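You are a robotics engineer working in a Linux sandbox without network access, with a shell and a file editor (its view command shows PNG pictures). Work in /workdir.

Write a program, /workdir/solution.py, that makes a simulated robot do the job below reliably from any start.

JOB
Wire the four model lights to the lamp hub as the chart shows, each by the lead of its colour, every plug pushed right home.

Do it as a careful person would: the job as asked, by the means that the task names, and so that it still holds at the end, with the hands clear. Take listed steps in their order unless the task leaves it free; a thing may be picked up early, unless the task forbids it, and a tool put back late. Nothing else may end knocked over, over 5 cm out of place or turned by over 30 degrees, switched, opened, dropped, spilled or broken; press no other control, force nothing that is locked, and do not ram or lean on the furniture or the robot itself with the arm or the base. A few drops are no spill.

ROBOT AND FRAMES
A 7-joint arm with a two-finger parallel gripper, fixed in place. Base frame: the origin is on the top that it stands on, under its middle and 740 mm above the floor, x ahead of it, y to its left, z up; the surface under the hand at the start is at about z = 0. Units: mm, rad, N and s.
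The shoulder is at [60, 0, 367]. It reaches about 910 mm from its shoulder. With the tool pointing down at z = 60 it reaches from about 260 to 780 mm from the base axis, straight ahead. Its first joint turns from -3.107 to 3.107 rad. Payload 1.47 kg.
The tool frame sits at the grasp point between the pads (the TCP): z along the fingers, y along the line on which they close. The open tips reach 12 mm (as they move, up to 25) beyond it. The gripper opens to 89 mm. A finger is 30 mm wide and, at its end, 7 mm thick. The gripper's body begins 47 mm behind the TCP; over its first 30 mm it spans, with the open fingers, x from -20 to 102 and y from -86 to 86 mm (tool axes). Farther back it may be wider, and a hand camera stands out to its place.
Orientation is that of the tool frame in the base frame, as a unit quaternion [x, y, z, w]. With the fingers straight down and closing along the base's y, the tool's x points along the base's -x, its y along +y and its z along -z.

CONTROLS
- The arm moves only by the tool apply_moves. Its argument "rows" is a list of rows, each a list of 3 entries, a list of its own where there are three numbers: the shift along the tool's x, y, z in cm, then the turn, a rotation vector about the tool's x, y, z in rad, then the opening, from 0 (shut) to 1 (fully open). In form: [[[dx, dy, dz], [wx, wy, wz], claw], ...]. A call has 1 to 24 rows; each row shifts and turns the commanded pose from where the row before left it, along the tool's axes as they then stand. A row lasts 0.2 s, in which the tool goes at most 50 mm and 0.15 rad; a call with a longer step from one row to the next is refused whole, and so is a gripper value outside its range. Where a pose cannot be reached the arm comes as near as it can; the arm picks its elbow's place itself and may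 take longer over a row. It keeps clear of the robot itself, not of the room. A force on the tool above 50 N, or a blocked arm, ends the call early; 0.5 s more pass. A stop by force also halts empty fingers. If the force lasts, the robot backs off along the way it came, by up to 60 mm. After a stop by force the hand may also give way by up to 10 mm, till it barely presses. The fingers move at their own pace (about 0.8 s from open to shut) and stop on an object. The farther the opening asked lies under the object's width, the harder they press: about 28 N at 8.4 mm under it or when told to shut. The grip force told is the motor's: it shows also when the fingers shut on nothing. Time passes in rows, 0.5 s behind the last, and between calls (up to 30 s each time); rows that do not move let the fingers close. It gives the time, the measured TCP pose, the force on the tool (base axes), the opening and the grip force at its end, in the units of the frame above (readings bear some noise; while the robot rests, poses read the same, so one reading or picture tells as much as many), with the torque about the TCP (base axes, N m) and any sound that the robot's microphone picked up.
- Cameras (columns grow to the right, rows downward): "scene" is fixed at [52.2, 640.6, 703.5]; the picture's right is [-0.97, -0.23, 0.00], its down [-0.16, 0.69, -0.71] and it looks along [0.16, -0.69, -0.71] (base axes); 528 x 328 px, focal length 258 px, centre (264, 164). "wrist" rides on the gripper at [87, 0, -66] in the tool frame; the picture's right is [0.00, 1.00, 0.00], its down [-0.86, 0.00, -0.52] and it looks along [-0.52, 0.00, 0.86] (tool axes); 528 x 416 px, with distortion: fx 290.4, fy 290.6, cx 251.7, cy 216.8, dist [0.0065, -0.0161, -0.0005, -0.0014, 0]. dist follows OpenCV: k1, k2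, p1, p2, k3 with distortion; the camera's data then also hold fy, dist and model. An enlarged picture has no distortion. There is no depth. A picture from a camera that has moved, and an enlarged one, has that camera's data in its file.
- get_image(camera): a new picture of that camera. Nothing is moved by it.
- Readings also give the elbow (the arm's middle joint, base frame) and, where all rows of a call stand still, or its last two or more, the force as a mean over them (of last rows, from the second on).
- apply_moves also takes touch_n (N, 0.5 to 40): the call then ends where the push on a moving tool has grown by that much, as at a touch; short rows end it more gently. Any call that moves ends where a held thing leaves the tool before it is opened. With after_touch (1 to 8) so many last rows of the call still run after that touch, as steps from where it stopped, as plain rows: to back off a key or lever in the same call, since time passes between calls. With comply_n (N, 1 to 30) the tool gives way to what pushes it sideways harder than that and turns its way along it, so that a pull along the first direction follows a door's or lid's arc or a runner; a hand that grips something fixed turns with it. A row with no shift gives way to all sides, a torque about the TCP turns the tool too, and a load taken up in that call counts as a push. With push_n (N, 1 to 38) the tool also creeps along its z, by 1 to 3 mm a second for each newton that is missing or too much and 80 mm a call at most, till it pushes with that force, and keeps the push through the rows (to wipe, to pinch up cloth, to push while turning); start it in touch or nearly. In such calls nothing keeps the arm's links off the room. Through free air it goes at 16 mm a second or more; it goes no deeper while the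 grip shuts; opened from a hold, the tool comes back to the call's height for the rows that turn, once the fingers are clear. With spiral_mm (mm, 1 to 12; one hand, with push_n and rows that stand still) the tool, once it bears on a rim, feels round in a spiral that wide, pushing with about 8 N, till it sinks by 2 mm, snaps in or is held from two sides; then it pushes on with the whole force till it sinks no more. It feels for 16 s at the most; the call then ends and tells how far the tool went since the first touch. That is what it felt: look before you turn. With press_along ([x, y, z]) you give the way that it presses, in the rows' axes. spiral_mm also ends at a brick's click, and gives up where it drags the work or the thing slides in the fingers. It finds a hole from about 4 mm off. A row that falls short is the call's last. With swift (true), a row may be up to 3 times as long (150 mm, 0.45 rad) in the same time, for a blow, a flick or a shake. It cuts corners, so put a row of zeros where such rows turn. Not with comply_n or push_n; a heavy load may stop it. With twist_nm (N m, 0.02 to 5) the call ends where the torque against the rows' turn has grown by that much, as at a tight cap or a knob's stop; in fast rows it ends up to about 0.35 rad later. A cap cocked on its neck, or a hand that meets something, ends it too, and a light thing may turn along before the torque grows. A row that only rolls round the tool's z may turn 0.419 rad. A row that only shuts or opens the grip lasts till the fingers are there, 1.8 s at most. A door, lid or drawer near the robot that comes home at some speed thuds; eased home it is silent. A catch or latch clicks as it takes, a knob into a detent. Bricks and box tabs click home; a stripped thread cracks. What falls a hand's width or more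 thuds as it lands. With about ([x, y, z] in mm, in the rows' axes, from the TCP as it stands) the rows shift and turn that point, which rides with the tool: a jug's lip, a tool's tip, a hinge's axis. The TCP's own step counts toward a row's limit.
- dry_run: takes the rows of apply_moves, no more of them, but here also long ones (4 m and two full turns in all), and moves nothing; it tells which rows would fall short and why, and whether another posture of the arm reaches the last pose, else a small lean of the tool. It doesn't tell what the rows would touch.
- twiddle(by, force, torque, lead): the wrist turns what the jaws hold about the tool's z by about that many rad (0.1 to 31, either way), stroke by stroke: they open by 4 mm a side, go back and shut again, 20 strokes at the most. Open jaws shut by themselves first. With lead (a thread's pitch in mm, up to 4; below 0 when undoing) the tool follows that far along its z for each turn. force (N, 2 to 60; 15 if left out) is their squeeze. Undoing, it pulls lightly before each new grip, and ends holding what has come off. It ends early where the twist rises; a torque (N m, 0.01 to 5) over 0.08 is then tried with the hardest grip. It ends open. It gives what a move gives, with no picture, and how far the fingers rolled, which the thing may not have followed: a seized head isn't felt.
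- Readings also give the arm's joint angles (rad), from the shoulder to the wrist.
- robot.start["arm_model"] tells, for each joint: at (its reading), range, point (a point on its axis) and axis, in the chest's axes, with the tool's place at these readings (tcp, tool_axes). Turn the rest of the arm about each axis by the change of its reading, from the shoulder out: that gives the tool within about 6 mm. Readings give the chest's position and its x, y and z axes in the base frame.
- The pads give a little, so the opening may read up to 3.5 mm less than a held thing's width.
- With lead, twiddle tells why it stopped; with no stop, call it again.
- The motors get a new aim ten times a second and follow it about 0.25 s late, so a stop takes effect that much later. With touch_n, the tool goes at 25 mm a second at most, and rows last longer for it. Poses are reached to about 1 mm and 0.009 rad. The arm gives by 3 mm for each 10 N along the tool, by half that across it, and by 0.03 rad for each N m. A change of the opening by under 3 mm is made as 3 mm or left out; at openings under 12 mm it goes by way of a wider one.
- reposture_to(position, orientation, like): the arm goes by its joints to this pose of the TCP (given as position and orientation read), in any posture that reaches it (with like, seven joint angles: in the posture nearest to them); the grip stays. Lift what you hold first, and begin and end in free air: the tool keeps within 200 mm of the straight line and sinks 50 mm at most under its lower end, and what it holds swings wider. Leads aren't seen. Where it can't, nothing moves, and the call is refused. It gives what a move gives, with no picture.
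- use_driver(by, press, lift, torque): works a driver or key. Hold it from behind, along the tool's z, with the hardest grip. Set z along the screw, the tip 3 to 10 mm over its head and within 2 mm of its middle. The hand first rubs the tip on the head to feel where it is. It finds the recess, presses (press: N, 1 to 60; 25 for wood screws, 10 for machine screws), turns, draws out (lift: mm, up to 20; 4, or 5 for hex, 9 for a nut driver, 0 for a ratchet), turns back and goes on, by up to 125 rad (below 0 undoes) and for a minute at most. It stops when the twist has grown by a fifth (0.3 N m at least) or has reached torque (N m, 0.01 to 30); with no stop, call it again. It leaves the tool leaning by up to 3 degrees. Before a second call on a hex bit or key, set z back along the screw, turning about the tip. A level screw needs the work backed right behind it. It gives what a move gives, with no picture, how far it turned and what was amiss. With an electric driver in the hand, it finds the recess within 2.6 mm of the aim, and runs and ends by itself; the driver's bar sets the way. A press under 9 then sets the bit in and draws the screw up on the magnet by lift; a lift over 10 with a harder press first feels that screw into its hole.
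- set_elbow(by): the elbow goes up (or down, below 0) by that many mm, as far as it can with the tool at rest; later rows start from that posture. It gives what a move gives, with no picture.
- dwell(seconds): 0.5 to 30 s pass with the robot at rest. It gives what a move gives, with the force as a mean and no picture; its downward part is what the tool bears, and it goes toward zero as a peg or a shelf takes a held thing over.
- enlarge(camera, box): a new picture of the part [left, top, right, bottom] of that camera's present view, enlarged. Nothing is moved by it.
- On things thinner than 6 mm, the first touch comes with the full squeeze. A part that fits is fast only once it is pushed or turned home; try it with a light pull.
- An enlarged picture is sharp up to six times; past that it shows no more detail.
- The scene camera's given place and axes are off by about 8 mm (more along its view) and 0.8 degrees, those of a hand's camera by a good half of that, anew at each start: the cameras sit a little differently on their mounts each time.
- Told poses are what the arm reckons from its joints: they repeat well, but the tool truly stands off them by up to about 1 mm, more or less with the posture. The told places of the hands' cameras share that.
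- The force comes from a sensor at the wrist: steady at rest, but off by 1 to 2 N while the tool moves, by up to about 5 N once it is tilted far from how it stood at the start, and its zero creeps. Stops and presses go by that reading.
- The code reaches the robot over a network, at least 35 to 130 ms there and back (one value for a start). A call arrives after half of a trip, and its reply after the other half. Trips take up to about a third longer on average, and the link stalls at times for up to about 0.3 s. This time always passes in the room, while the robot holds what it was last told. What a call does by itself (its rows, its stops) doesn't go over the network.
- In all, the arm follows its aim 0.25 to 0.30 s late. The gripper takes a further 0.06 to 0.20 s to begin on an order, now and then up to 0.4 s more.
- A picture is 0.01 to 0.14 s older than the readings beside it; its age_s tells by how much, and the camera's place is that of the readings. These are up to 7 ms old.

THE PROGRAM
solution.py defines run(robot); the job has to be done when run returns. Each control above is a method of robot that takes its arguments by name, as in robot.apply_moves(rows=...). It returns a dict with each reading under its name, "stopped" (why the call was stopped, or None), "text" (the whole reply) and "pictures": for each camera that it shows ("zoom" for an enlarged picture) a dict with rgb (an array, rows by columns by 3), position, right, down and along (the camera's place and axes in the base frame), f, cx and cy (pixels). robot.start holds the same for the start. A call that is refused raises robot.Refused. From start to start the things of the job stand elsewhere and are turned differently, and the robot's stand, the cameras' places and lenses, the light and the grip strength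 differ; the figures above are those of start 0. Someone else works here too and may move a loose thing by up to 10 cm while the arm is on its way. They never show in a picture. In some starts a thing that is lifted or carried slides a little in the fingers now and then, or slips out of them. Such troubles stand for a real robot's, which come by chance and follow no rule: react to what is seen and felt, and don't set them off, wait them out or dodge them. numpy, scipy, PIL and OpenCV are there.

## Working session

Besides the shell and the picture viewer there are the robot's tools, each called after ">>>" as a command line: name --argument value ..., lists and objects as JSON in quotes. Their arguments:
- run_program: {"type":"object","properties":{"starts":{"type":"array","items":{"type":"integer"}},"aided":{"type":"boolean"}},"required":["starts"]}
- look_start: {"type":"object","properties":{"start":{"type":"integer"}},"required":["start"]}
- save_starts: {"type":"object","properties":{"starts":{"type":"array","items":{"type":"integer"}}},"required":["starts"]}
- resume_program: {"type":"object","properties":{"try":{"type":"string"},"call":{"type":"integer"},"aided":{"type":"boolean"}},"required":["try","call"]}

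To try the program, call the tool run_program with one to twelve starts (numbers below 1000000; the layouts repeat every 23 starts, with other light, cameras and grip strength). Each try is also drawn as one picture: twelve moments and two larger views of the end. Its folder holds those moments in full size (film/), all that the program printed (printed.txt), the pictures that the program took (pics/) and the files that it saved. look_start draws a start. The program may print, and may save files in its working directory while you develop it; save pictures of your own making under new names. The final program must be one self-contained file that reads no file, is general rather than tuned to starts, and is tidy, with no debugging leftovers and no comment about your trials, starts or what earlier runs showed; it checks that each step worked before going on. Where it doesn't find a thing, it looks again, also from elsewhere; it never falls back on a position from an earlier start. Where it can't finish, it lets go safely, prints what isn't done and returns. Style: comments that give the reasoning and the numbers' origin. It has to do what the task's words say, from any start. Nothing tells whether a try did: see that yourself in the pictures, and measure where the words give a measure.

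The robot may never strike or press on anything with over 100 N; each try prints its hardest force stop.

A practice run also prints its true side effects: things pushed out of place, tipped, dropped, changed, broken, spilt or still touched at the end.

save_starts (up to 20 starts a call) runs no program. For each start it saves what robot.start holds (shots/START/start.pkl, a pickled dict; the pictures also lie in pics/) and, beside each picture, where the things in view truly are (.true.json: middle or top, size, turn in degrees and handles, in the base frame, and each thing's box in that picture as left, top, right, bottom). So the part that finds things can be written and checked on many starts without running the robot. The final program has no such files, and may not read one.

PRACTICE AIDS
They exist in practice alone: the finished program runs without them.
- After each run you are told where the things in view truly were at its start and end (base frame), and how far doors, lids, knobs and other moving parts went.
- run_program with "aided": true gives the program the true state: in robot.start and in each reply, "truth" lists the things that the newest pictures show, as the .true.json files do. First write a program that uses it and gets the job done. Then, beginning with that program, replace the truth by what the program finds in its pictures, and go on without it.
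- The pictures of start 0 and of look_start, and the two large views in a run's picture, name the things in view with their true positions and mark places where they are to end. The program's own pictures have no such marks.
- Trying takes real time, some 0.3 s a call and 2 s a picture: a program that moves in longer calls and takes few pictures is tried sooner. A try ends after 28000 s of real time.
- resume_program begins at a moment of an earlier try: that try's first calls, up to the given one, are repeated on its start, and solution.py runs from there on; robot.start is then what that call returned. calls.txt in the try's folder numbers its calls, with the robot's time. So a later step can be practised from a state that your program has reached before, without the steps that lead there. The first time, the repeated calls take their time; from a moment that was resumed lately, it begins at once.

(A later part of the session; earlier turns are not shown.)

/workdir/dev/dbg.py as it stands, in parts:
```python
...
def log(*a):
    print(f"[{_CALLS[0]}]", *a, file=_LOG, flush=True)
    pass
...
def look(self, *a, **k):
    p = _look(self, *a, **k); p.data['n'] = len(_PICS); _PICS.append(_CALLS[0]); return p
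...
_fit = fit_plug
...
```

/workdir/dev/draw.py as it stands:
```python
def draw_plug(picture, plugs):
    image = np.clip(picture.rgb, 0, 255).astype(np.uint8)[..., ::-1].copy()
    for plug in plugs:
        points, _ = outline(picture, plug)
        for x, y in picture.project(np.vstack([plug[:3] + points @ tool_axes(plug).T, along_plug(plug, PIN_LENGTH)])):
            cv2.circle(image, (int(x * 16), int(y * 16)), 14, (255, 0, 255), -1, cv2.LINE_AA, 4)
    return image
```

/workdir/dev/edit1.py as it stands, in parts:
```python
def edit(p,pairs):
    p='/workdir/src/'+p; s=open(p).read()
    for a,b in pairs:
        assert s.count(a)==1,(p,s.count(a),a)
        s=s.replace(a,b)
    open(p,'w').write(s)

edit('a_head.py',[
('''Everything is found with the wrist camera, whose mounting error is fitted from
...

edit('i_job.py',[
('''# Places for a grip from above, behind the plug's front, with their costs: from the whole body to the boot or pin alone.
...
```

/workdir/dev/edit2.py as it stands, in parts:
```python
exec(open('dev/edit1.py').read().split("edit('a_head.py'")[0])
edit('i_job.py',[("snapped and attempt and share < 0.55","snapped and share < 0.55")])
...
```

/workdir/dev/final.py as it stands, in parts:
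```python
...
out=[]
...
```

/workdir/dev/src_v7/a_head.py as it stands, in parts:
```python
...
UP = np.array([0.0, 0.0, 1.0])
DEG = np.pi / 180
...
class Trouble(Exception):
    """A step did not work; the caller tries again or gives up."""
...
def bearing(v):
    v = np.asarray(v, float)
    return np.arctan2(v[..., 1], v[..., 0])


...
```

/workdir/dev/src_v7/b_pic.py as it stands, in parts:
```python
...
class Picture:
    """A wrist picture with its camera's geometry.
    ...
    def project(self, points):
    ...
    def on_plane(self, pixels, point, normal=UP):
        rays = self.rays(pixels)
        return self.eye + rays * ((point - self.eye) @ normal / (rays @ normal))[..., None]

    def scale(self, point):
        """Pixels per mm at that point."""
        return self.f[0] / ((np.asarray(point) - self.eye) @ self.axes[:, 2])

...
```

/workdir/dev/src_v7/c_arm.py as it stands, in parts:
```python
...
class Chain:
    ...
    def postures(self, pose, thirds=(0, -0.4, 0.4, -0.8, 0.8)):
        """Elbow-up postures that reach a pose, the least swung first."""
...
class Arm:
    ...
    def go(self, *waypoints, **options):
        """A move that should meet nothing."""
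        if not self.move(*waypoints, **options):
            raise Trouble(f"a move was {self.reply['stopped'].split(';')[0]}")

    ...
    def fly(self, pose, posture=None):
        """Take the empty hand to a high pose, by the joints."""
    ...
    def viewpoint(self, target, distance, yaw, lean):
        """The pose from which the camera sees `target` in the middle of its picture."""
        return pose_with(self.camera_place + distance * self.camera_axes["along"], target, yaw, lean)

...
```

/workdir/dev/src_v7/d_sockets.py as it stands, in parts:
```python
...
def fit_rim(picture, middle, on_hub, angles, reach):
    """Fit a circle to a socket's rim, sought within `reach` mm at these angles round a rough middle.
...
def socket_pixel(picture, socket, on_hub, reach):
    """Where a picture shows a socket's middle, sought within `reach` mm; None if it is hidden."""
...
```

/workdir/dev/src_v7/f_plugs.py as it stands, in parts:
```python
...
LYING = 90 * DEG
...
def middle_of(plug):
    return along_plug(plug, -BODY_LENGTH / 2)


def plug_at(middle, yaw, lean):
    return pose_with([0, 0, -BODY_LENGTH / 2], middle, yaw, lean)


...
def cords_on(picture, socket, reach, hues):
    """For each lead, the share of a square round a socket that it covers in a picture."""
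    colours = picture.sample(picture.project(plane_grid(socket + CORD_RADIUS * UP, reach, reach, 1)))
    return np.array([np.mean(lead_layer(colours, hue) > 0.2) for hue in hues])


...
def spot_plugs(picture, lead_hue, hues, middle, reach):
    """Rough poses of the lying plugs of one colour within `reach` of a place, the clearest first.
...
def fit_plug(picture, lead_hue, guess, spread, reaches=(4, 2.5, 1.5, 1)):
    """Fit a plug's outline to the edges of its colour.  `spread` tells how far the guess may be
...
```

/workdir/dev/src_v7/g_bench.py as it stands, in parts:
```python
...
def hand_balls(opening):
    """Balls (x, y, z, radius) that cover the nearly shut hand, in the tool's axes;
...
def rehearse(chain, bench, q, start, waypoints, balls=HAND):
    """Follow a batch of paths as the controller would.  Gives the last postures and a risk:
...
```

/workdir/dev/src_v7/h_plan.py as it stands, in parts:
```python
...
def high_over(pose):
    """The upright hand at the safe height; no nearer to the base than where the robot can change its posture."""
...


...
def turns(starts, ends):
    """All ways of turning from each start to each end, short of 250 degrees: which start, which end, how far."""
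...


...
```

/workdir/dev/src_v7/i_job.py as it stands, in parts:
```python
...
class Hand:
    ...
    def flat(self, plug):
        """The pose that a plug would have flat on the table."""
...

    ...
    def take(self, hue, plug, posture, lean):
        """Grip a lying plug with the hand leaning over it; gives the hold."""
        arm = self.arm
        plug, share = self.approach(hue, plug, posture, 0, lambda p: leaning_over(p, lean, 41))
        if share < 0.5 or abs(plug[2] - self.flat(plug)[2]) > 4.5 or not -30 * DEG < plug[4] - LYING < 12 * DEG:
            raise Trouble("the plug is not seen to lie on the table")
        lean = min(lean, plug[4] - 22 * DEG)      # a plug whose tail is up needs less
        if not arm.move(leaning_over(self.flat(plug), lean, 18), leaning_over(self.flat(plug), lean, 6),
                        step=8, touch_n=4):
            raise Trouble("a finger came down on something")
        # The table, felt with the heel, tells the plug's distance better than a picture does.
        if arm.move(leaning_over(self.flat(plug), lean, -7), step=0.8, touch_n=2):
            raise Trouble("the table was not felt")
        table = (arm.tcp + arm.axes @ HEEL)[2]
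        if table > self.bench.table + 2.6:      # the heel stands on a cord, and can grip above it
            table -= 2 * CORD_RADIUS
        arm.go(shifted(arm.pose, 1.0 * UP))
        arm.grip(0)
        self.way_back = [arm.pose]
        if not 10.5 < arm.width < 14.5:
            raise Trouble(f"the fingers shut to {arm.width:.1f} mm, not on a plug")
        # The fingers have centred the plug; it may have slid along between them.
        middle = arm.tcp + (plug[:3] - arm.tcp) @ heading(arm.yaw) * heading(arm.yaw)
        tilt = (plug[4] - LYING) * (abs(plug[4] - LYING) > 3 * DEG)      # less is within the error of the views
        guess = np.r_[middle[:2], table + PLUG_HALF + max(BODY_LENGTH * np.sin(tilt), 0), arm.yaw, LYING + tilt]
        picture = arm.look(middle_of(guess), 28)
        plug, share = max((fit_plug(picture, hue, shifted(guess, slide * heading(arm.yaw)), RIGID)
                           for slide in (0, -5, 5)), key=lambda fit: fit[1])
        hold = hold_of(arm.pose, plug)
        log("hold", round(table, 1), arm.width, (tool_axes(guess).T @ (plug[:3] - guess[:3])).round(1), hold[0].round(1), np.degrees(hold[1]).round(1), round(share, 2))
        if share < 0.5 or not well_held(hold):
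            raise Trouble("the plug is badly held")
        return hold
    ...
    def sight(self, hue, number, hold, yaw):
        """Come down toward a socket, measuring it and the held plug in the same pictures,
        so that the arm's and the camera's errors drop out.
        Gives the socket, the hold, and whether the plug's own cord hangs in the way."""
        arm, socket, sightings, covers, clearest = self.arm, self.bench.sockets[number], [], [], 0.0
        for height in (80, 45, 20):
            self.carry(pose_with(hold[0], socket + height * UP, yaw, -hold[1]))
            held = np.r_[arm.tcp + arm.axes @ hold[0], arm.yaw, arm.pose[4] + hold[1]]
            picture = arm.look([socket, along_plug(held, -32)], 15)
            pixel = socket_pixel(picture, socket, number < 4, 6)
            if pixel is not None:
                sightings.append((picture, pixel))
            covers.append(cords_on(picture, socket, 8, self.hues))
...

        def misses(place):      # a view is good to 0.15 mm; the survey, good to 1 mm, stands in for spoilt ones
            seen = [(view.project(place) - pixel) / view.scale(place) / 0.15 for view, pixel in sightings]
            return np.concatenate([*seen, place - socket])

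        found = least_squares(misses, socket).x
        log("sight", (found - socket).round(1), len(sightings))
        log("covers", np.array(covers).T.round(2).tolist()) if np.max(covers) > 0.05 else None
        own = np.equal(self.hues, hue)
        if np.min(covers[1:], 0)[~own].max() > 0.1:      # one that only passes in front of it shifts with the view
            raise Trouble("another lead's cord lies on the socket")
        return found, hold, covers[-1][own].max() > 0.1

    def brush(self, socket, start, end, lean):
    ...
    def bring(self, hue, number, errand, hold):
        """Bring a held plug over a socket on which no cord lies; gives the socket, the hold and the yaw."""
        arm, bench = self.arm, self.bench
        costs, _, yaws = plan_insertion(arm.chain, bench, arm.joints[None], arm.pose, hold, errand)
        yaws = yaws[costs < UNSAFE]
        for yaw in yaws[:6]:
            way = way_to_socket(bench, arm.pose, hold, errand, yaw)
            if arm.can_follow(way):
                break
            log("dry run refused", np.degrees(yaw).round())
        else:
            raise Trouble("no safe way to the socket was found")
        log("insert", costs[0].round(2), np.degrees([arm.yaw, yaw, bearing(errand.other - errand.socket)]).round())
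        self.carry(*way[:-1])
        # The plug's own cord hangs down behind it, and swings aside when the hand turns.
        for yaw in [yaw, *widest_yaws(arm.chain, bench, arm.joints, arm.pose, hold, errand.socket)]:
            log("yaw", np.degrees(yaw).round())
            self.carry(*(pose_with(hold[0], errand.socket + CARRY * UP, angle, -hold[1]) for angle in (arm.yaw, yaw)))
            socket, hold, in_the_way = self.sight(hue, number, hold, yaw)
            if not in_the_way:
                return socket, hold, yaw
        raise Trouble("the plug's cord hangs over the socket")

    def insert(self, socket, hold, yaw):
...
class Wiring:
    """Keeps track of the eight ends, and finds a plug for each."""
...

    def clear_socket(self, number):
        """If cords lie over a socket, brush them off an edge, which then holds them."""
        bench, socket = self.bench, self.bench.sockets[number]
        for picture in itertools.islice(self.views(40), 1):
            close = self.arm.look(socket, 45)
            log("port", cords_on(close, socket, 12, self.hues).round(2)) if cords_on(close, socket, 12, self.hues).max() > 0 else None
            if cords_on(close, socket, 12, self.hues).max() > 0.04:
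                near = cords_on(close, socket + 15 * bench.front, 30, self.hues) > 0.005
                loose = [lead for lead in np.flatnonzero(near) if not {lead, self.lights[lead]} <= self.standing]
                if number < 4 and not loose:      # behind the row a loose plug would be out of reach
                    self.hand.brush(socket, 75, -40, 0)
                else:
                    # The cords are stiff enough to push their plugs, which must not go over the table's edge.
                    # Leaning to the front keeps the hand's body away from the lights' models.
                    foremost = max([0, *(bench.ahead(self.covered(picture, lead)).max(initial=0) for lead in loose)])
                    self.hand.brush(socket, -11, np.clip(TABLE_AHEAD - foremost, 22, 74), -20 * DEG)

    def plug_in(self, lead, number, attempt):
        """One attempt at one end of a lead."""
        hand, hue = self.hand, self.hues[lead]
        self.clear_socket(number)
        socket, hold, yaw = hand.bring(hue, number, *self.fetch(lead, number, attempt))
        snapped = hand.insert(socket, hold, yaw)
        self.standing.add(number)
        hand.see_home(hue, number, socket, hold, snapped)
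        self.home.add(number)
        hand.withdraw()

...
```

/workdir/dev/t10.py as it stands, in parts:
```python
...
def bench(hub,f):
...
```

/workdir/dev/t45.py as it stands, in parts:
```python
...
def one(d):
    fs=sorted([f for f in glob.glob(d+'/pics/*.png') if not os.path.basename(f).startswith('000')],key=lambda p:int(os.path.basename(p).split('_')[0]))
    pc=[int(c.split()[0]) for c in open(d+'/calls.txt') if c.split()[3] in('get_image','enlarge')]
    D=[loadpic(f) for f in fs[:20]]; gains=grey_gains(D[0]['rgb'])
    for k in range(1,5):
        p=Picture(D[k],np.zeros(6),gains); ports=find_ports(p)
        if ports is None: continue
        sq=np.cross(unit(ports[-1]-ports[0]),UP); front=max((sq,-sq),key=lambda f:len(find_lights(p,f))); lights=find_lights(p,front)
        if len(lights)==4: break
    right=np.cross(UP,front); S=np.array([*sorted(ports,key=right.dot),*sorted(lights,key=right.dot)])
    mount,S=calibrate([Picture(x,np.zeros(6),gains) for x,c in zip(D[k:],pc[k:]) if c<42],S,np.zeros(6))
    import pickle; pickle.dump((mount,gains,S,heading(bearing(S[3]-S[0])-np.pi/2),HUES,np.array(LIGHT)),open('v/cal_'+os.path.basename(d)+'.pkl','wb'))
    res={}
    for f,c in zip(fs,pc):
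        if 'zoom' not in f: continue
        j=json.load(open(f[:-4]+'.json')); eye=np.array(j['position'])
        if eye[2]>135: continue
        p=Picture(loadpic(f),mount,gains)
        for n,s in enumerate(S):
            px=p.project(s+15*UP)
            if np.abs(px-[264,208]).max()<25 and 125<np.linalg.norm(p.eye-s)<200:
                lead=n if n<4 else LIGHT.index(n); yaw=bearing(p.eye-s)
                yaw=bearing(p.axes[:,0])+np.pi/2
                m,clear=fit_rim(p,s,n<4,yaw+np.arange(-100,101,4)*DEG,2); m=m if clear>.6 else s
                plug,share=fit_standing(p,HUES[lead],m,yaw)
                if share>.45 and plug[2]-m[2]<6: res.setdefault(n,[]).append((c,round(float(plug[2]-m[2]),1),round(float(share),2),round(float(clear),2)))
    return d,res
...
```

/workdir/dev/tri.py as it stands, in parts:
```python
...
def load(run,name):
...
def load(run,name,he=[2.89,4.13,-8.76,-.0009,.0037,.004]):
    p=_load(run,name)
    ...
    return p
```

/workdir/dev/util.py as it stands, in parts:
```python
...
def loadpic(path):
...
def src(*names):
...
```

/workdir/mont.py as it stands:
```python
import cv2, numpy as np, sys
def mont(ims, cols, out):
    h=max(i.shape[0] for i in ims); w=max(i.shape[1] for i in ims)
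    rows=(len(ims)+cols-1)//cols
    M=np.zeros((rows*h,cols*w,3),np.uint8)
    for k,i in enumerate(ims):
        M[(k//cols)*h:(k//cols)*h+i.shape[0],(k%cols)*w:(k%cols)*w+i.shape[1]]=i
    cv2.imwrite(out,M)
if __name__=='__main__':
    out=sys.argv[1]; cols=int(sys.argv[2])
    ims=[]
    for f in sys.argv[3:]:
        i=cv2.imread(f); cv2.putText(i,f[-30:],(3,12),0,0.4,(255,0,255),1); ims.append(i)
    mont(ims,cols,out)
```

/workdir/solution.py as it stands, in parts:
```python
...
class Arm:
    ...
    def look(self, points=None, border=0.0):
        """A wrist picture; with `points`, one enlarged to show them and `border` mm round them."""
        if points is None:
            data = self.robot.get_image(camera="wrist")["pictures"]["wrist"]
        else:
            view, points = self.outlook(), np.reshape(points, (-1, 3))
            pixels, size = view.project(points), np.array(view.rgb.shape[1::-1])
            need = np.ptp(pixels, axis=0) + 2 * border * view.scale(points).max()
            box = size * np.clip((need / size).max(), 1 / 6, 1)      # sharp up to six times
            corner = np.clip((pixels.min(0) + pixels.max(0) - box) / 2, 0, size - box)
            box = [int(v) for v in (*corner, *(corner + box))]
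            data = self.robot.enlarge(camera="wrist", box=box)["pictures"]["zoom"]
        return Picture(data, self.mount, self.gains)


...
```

View /workdir/v/a.png

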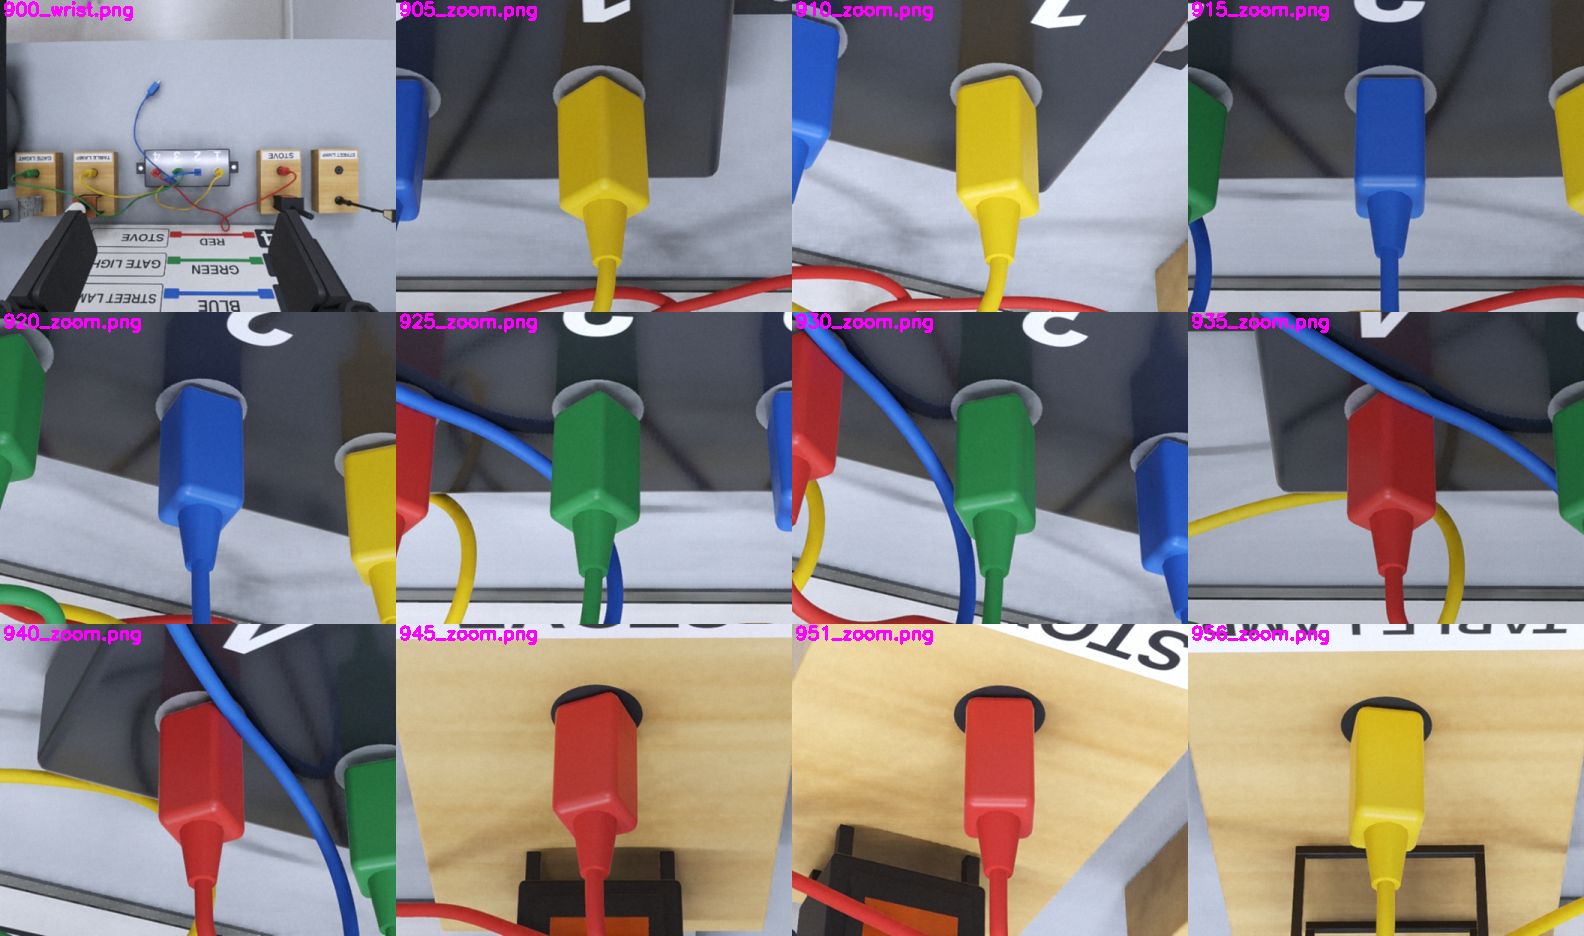

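```bash
cd /workdir; python3 dev/final.py; md5sum solution.py; cat > dev/t46.py <<'E'
# contact sheet of wrist/zoom pictures between two calls: t46.py run lo hi [kind] [every]
from util import *
d='runs/'+sys.argv[1]; lo,hi=int(sys.argv[2]),int(sys.argv[3]); kind=sys.argv[4] if len(sys.argv)>4 else ''
fs=sorted([f for f in glob.glob(d+'/pics/*.png') if not os.path.basename(f).startswith('000')],key=lambda p:int(os.path.basename(p).split('_')[0]))
pc=[int(c.split()[0]) for c in open(d+'/calls.txt') if c.split()[3] in('get_image','enlarge')]
ims=[]
for f,c in zip(fs,pc):
    if lo<=c<=hi and kind in f:
        i=cv2.imread(f).astype(float); i=np.clip(i*min(170./np.percentile(i,70),1.6),0,255).astype(np.uint8)
        i=cv2.resize(i,(264,208),interpolation=cv2.INTER_AREA); cv2.putText(i,str(c),(3,15),0,.55,(255,0,255),2); ims.append(i)
print(len(ims)); mont(ims[:36],6,'v/a.png')
E
python3 dev/t46.py 049_start75 200 480
```

```text
undefined set() 1644 lines
7a7d432febd64f4dafb3812119c65097  solution.py
67
```

View /workdir/v/a.png

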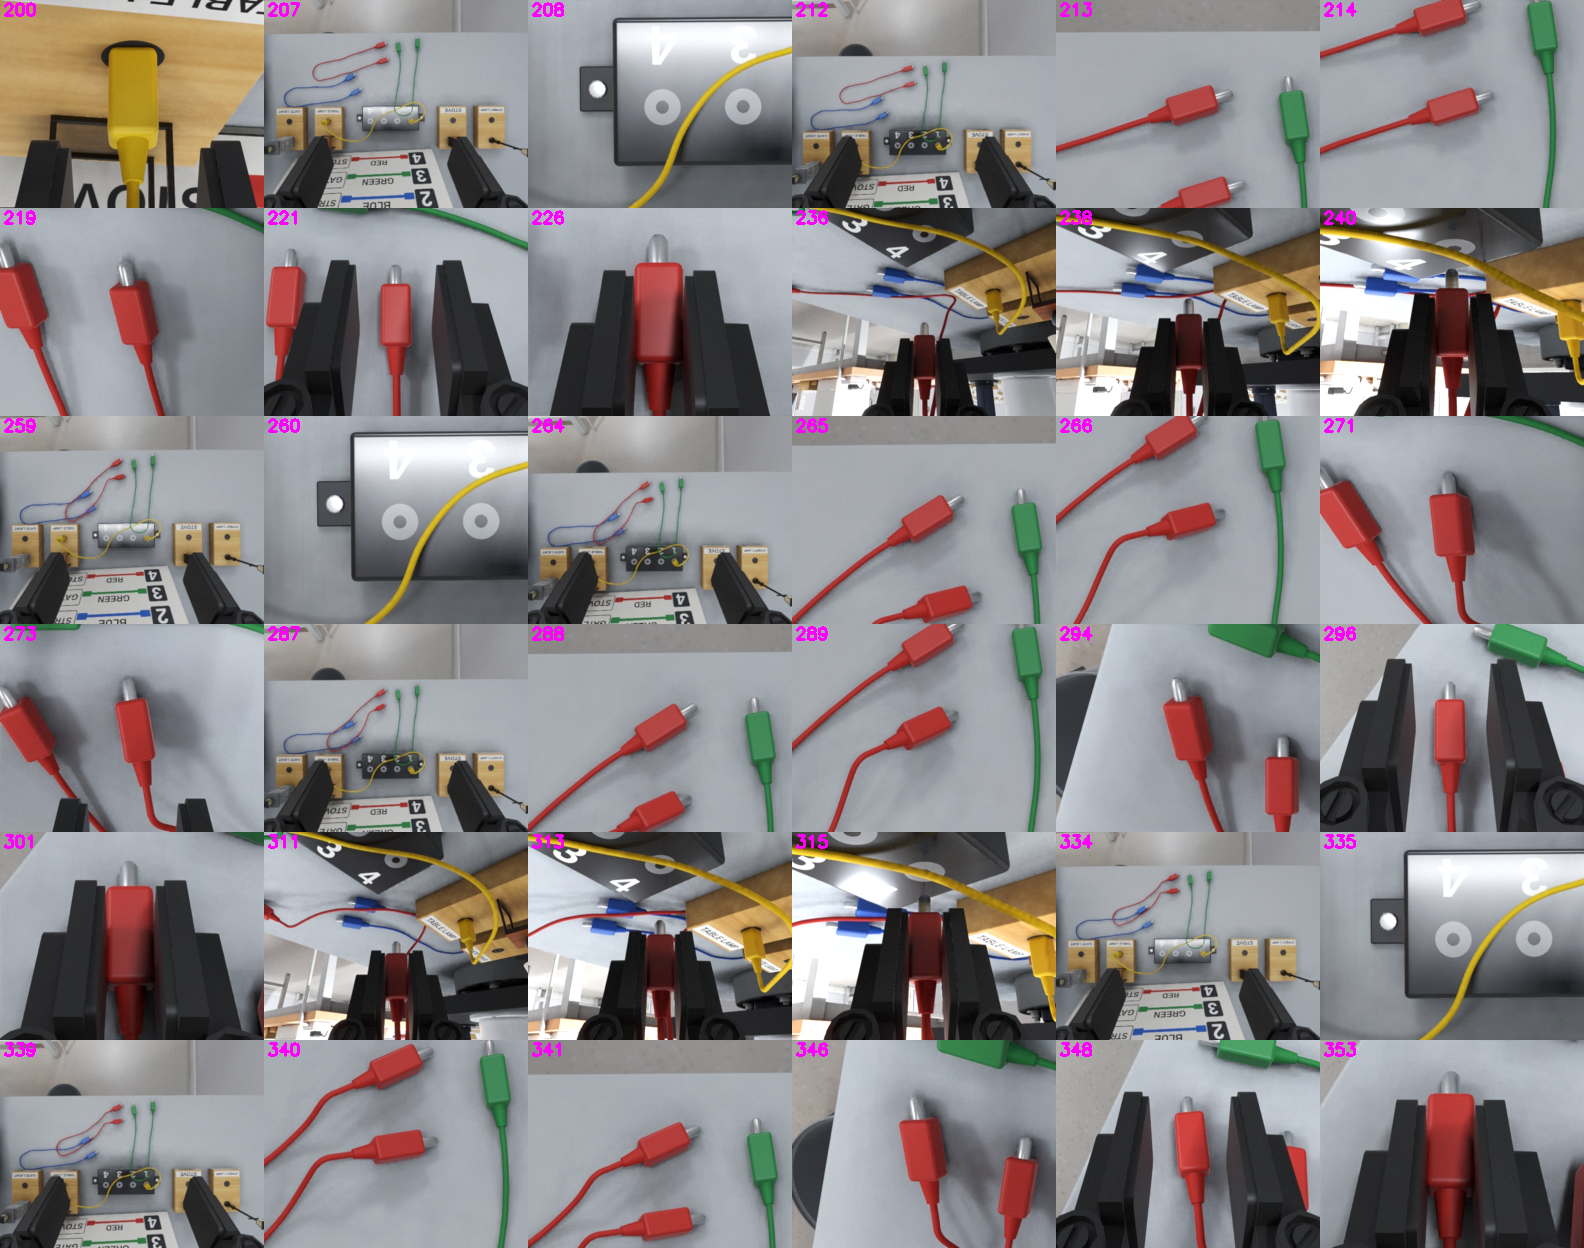

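```bash
cd /workdir; python3 dev/t46.py 049_start81 100 250
```

```text
36
```

View /workdir/v/a.png

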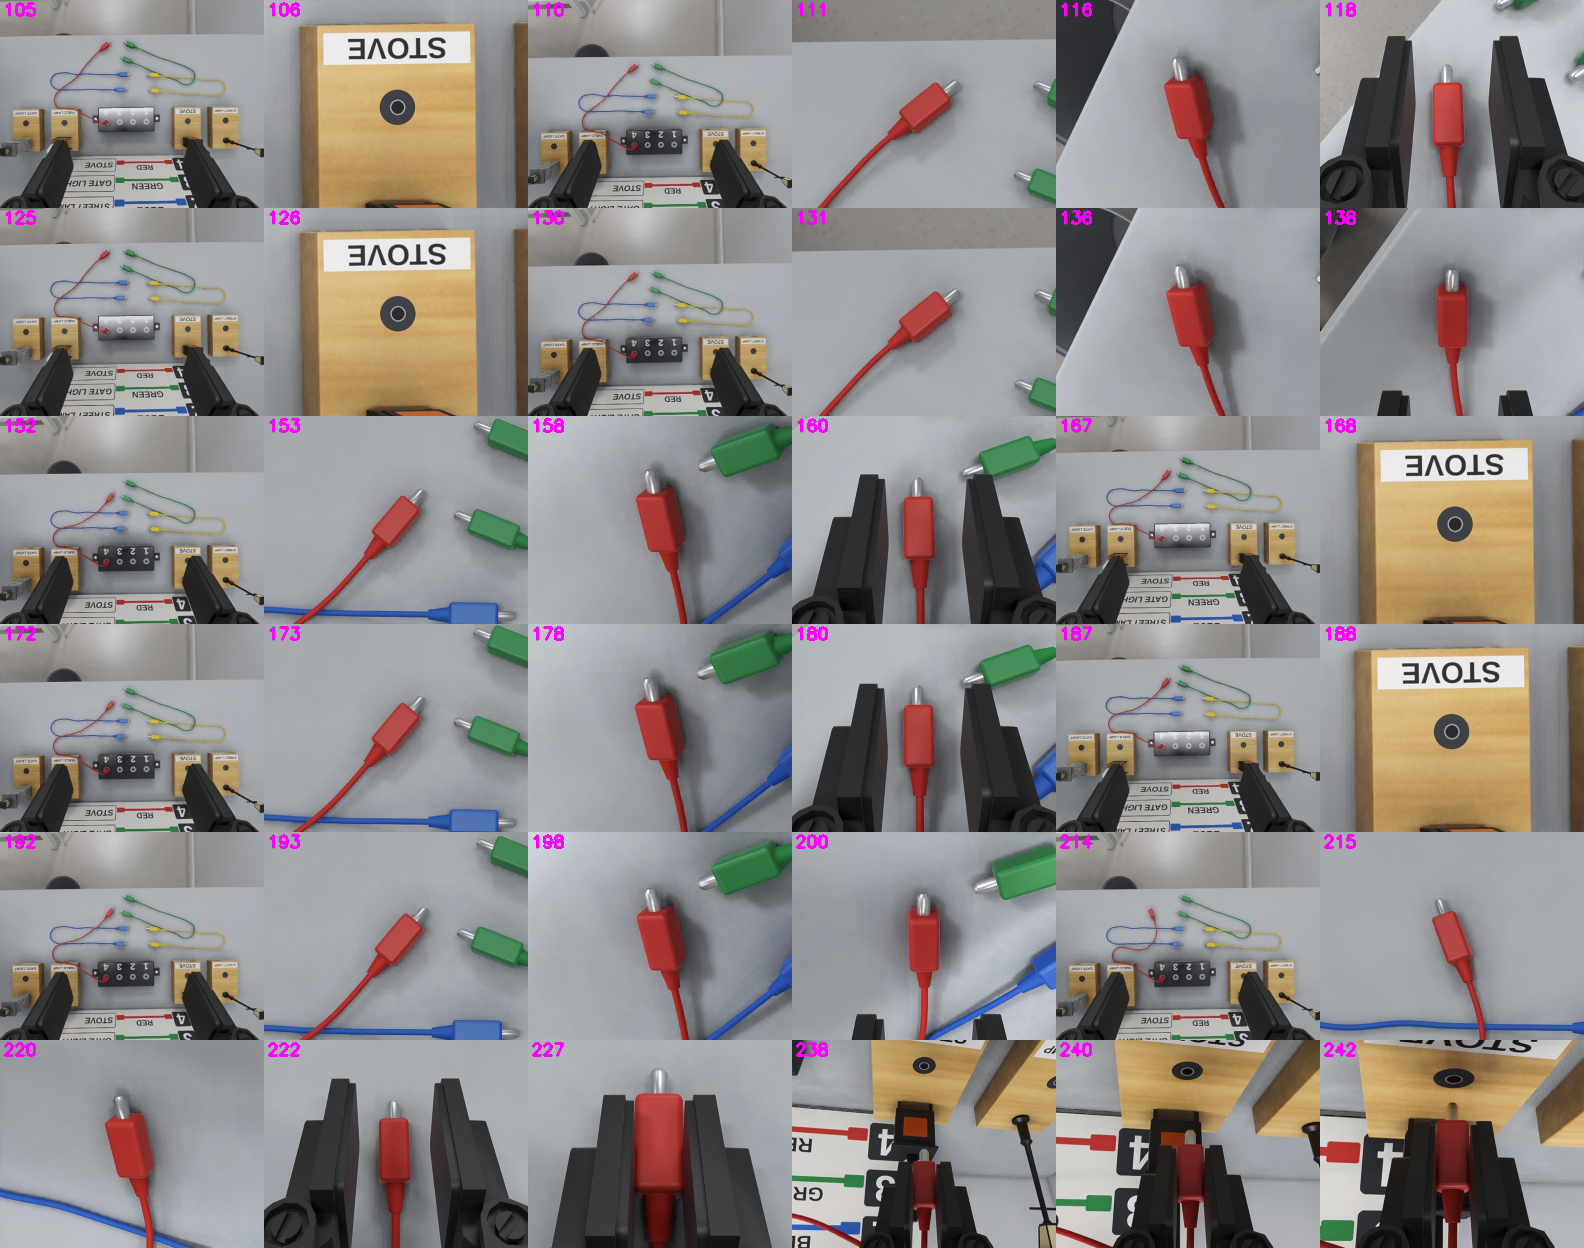

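```bash
cd /workdir; python3 dev/t45.py 049 >/dev/null; cat > dev/t47.py <<'E'
from util import *
import pickle
G=src('abcdef'); globals().update(G)
for f in sorted(glob.glob('v/cal_049*')):
    m,g,S,fr,_,_=pickle.load(open(f,'rb')); print(f[-6:-4],m[:3].round(1),np.degrees(m[3:]).round(2),S[:4].mean(0).round(1),S[4,:2].round(1),S[7,:2].round(1),round(np.linalg.norm(S[4]-S[7]),1))
d='runs/049_start81'; m,g,S,fr,H,L=pickle.load(open('v/cal_049_start81.pkl','rb'))
fs=sorted([f for f in glob.glob(d+'/pics/*.png') if not os.path.basename(f).startswith('000')],key=lambda p:int(os.path.basename(p).split('_')[0]))
pc=[int(c.split()[0]) for c in open(d+'/calls.txt') if c.split()[3] in('get_image','enlarge')]
P=lambda c:Picture(loadpic(fs[pc.index(c)]),m,g)
for c in pc[1:16]:
    p=P(c); r=[]
    for n,s in enumerate(S):
        px=socket_pixel(p,s,n<4,5); r.append('   -   ' if px is None else '%+.1f%+.1f'%tuple((p.project(s)-px)/p.scale(s)))
    print(c,p.eye.round(),*r)
for a,b in((116,118),(158,160),(178,180),(220,222)):
    views=[]
    for c in(a,b):
        p=P(c); mid=p.on_plane(np.array([264,208.]),6.5*UP); pl=spot_plugs(p,2,H,mid,40)[0]; pl,sh=fit_plug(p,2,pl,(0.5,15,15,1,.005)); views.append((p,middle_of(pl))); print(c,pl.round(2),round(sh,2))
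    x=least_squares(lambda place:np.concatenate([(v.project(place)-v.project(s))*v.scale(place) for v,s in views]),middle_of(pl)).x
    t=fit_plug(views[0][0],2,plug_at(views[0][1],*pl[3:]),(0.5,15,15,.002,.3)); r=fit_plug(p,2,plug_at(x,pl[3],t[0][4]),(0.5,15,15,1,.005)); print('  ->',x,np.degrees(t[0][4]).round(1),r)
E
python3 dev/t47.py
```

```text
75 [-1.1  2.5  2.3] [0.13 0.06 0.39] [509.1 -54.2  27.7] [809.  -57.3] [209.4 -51.4] 599.6
76 [ 0.5 -1.   4.3] [-0.69  0.21  0.61] [ 460.2 -104.7   27.7] [ 760.5 -106.5] [ 161.  -103.1] 599.5
77 [-0.4 -4.  -3.2] [-0.04  0.1   0.37] [ 510.7 -104.2   27.5] [ 810.5 -104.4] [ 211.6 -104.3] 598.9
78 [-1.   0.2 -2.9] [ 0.28  0.03 -0.23] [ 509.8 -156.    28. ] [ 809.6 -156.4] [ 209.7 -155.7] 599.9
79 [ 3.5 -0.4  3.4] [-0.33  0.    0.41] [ 460.5 -104.3   28.4] [ 760.6 -106. ] [ 161.2 -103.1] 599.4
80 [ 3.1 -0.3 10.4] [ 0.05 -0.21 -0.5 ] [ 510.2 -104.8   27.4] [ 810.2 -104. ] [ 210.6 -105.7] 599.7
81 [-2.1 -0.4 -4.2] [-0.06  0.16  0.78] [558.1 -54.7  29.5] [858.1 -59.2] [258.  -50.6] 600.1
82 [-2.6 -4.7 -0. ] [ 0.38  0.16 -0.5 ] [ 559.9 -105.6   28.3] [ 859.9 -105.1] [ 260.  -106.2] 600.0
83 [ 0.2 -3.2  6. ] [ 0.32  0.04 -0.33] [ 510.  -105.1   27.5] [ 810.3 -105.9] [ 210.2 -104.3] 600.2
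84 [-4.3  1.  -1. ] [ 0.22  0.18 -0.57] [ 460.  -155.2   28.8] [ 759.5 -153.5] [ 160.2 -157.2] 599.3
85 [-1.5 -4.5  7.5] [-0.08  0.05 -0.37] [469.3 322.5  27.8] [680.  535.6] [258.5 109.4] 599.4
86 [ 0.5 -4.8 10.2] [-0.26  0.4   0.02] [ 460.4 -105.3   28.2] [ 760.9 -105.7] [ 160.5 -104.9] 600.4
7 [556. -31. 465.] -0.3-0.0 -0.1-0.0 -0.1-0.1 -0.2-0.3 -0.2+0.7 -0.3+0.3 -0.1-0.1 +0.1-0.3
8 [556. -31. 465.]    -       -       -       -    -0.6-0.1    -       -       -   
9 [556. -31. 465.]    -       -       -       -       -    -0.8-0.3    -       -   
10 [556. -31. 465.]    -       -       -       -       -       -    -0.8-0.8    -   
11 [556. -31. 465.]    -       -       -       -       -       -       -    -0.6-0.8
14 [555. 191. 429.] +0.6+0.2 +0.8+0.2 +0.8+0.1 +0.7+0.1 -0.0+0.5 +0.5+0.2 +0.2+0.1 -0.3+0.0
17 [556.  53. 202.] -0.2-0.4 -0.1-0.4 -0.1-0.4 -0.3-0.4    -       -       -       -   
21 [491.   1. 455.] -0.1+0.1 -0.1-0.0 -0.1+0.0 +0.0-0.0 -0.0+0.3 -0.2+0.2 -0.2-0.3 -0.0-0.2
24 [554. 340. 404.] +0.8-0.1 +1.0-0.1 +1.1-0.1 +1.1-0.0 -0.2-0.7 +0.3-0.4 +0.6-0.1 -0.1+0.1
27 [555.  94. 170.] +0.0-0.2 +0.1-0.1 +0.1-0.0 -0.1+0.1    -       -       -       -   
31 [760. -50. 436.] +0.7+0.5 +0.7+0.3 +0.6+0.2 +0.5+0.2    -    +1.0+0.4 +0.4+0.0 +0.3-0.6
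34 [649. -50. 211.]    -    -0.1+0.8 -0.2+0.7 -0.2+0.6    -       -    -0.2+0.0    -   
38 [560. -54. 465.] +0.2-0.0 +0.2-0.0 +0.3-0.1 +0.1-0.2 -1.0+0.3 -0.3+0.3 -0.1-0.1 -0.7-0.4
41 [559. 144. 473.] -0.1+0.2 -0.2+0.1 -0.2-0.0 -0.2-0.1 -0.2+0.4 -0.1+0.3 -0.2-0.1 -0.1-0.3
44 [553.  84. 527.] -2.6+1.5 -2.5+1.4 -2.5+1.2 -2.4+1.1    -    -3.4+1.9 -3.0+0.6    -   
116 [506.98 189.05   6.63   0.65   1.57] 0.93
118 [503.68 187.96   6.39   0.65   1.57] 1.0
  -> [493.93 181.16   2.09] 89.3 (array([504.44, 188.54,   2.26,   0.65,   1.56]), np.float64(1.0))
158 [520.51 151.79   6.65   0.84   1.57] 0.93
160 [517.85 151.32   6.38   0.85   1.57] 1.0
  -> [509.45 141.97   2.61] 89.2 (array([518.18, 151.72,   2.75,   0.85,   1.56]), np.float64(1.0))
178 [520.58 151.74   6.65   0.84   1.57] 0.93
180 [517.75 151.16   6.44   0.85   1.57] 1.0
  -> [509.35 141.89   2.3 ] 89.3 (array([518.13, 151.61,   2.46,   0.85,   1.56]), np.float64(1.0))
220 [460.71 153.37   6.61   1.89   1.57] 0.93
222 [461.4  151.27   6.57   1.89   1.57] 1.0
  -> [464.67 139.57   4.13] 89.8 (array([461.23, 151.82,   4.37,   1.89,   1.57]), np.float64(1.0))
```

```bash
cd /workdir; cat > dev/t48.py <<'E'
import glob,re,pickle,numpy as np
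np.set_printoptions(precision=1,suppress=True,linewidth=170)
R=[]
for d in sorted(glob.glob('runs/04[0-7]_*')):
    try: tab=pickle.load(open(d+'/cal.pkl','rb'))[2][0,2]-28
    except Exception: continue
    L=open(d+'/log.txt').read().split('\n')
    for a,b in zip(L,L[1:]):
        if ' found ' in a and (' hold ' in b or 'TROUBLE' in b):
            n=[float(x) for x in re.findall(r'-?\d+\.?\d*',a.split('found')[1])]
            felt=float(b.split()[2])-tab if ' hold ' in b else np.nan
            R.append((n[2]-6.5-tab,n[4],n[5],felt,d[5:8]+d[14:],b[-45:] if 'TROUBLE' in b else ''))
A=np.array([r[:4] for r in R]); ok=~np.isnan(A[:,3])
print(ok.sum(),np.percentile(A[ok,0],[0,1,10,50,90,99,100]),np.percentile(A[ok,3],[0,1,10,50,90,99,100]))
for r in R:
    if 'lie on' in r[5] or 'not felt' in r[5]: print(np.array(r[:3]),r[4:])
E
python3 dev/t48.py
```

```text
246 [-2.7 -2.3 -0.8  0.1  1.2  3.3  4.2] [-1.6 -1.1 -0.6  0.2  0.9  1.7  2.2]
[ 11.8 111.2   0.9] ('04270', ' 2 2 the plug is not seen to lie on the table')
[ 11.8 111.3   0.9] ('04270', ' 2 2 the plug is not seen to lie on the table')
[-0.1 89.5  1. ] ('04492', '[141] TROUBLE 3 5 the table was not felt')
[ 6.5 89.3  0.5] ('04756', ' 3 3 the plug is not seen to lie on the table')
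[ 9.3 99.   0.6] ('04764', ' 0 6 the plug is not seen to lie on the table')
[ 7.8 99.2  0.6] ('04764', ' 0 6 the plug is not seen to lie on the table')
[ 7.7 95.1  0.6] ('04764', ' 0 6 the plug is not seen to lie on the table')
```

```bash
cd /workdir; cat > dev/edit3.py <<'E'
exec(open('dev/edit1.py').read().split("edit('a_head.py'")[0])
edit('i_job.py',[
('''        if share < 0.5 or abs(plug[2] - self.flat(plug)[2]) > 4.5 or not -30 * DEG < plug[4] - LYING < 12 * DEG:
            raise Trouble("the plug is not seen to lie on the table")
''','''        height, tilt = plug[2] - self.flat(plug)[2], plug[4] - LYING
        tilt *= abs(tilt) > 3 * DEG      # less is within the error of the views
        # The arm's error differs between the two views, and may put a plainly level plug 8 mm off in height.
        allowed = 8 if share > 0.8 and not tilt else 4.5
        if share < 0.5 or abs(height) > allowed or not -30 * DEG < tilt < 12 * DEG:
            raise Trouble("the plug is not seen to lie on the table")
'''),
('''        tilt = (plug[4] - LYING) * (abs(plug[4] - LYING) > 3 * DEG)      # less is within the error of the views
''',''),
('''        Gives the socket, the hold, and whether the plug's own cord hangs in the way."""
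''','''        Gives the socket, the hold, and whether a cord is in the way."""
'''),
('''        own = np.equal(self.hues, hue)
        if np.min(covers[1:], 0)[~own].max() > 0.1:      # one that only passes in front of it shifts with the view
            raise Trouble("another lead's cord lies on the socket")
        return found, hold, covers[-1][own].max() > 0.1
''','''        # Another lead's cord that only passes in front of the socket shifts with the view.
        cover = np.where(np.equal(self.hues, hue), covers[-1], np.min(covers[1:], 0))
        return found, hold, cover.max() > 0.1
'''),
('''        # The plug's own cord hangs down behind it, and swings aside when the hand turns.
''','''        # When the hand turns, the plug's own cord swings aside, and the camera sees past the others.
'''),
('''        raise Trouble("the plug's cord hangs over the socket")
''','''        raise Trouble("a cord is in the way at the socket")
'''),
('''    def clear_socket(self, number):
        """If cords lie over a socket, brush them off an edge, which then holds them."""
''','''    def clear_socket(self, number, reach):
        """If cords lie within `reach` of a socket's middle, brush them off an edge, which then holds them."""
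'''),
('''            if cords_on(close, socket, 12, self.hues).max() > 0.04:
''','''            if cords_on(close, socket, reach, self.hues).max() > 0.04:
'''),
('''        self.clear_socket(number)
''','''        self.clear_socket(number, 12 if attempt < 2 else 18)      # a cord close by can hide the socket, too
'''),
])
E
python3 dev/edit3.py; python3 dev/final.py; cat >> dev/dbg.py <<'E'
E
cat > dev/endgap.py <<'E'
_wire=Wiring.wire
def wire(self):
    r=_wire(self); arm,bench=self.arm,self.bench; out=[]
    for lead,n in self.ends:
        s=bench.sockets[n]; o=[]
        for turn in (0,30,-30):
            yaw=bearing(bench.front)+turn*DEG
            pose=arm.viewpoint(s+15*UP,250,yaw,-22*DEG)
            ps=arm.chain.postures(high_over(pose))
            if not len(ps) or len(o)==2: continue
            _,risk=rehearse(arm.chain,bench,ps,high_over(pose),[pose],hand_balls(89))
            if risk.min()>.3: continue
            try: arm.fly(high_over(pose),ps[risk.argmin()]); arm.go(pose)
            except Trouble: continue
            p=arm.look(s+15*UP,28); m=s
            for reach in (4,2): m,clear=fit_rim(p,m,n<4,yaw+np.arange(-100,101,4)*DEG,reach)
            plug,share=max((_fit(p,self.hues[lead],np.r_[m,yaw+a*DEG,0],(0.03,2,10,0.3,0.01)) for a in range(0,90,15)),key=lambda f:f[1])
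            o.append(f"{plug[2]-m[2]:.1f}"+"?"*int(min(share,clear)<.7))
        out.append(f"{n}:"+"/".join(o))
    log("endgaps",*out)
    return r
Wiring.wire=wire
E
sh mk.sh dev/endgap.py
```

```text
undefined set() 1646 lines
1736 solution.py
```

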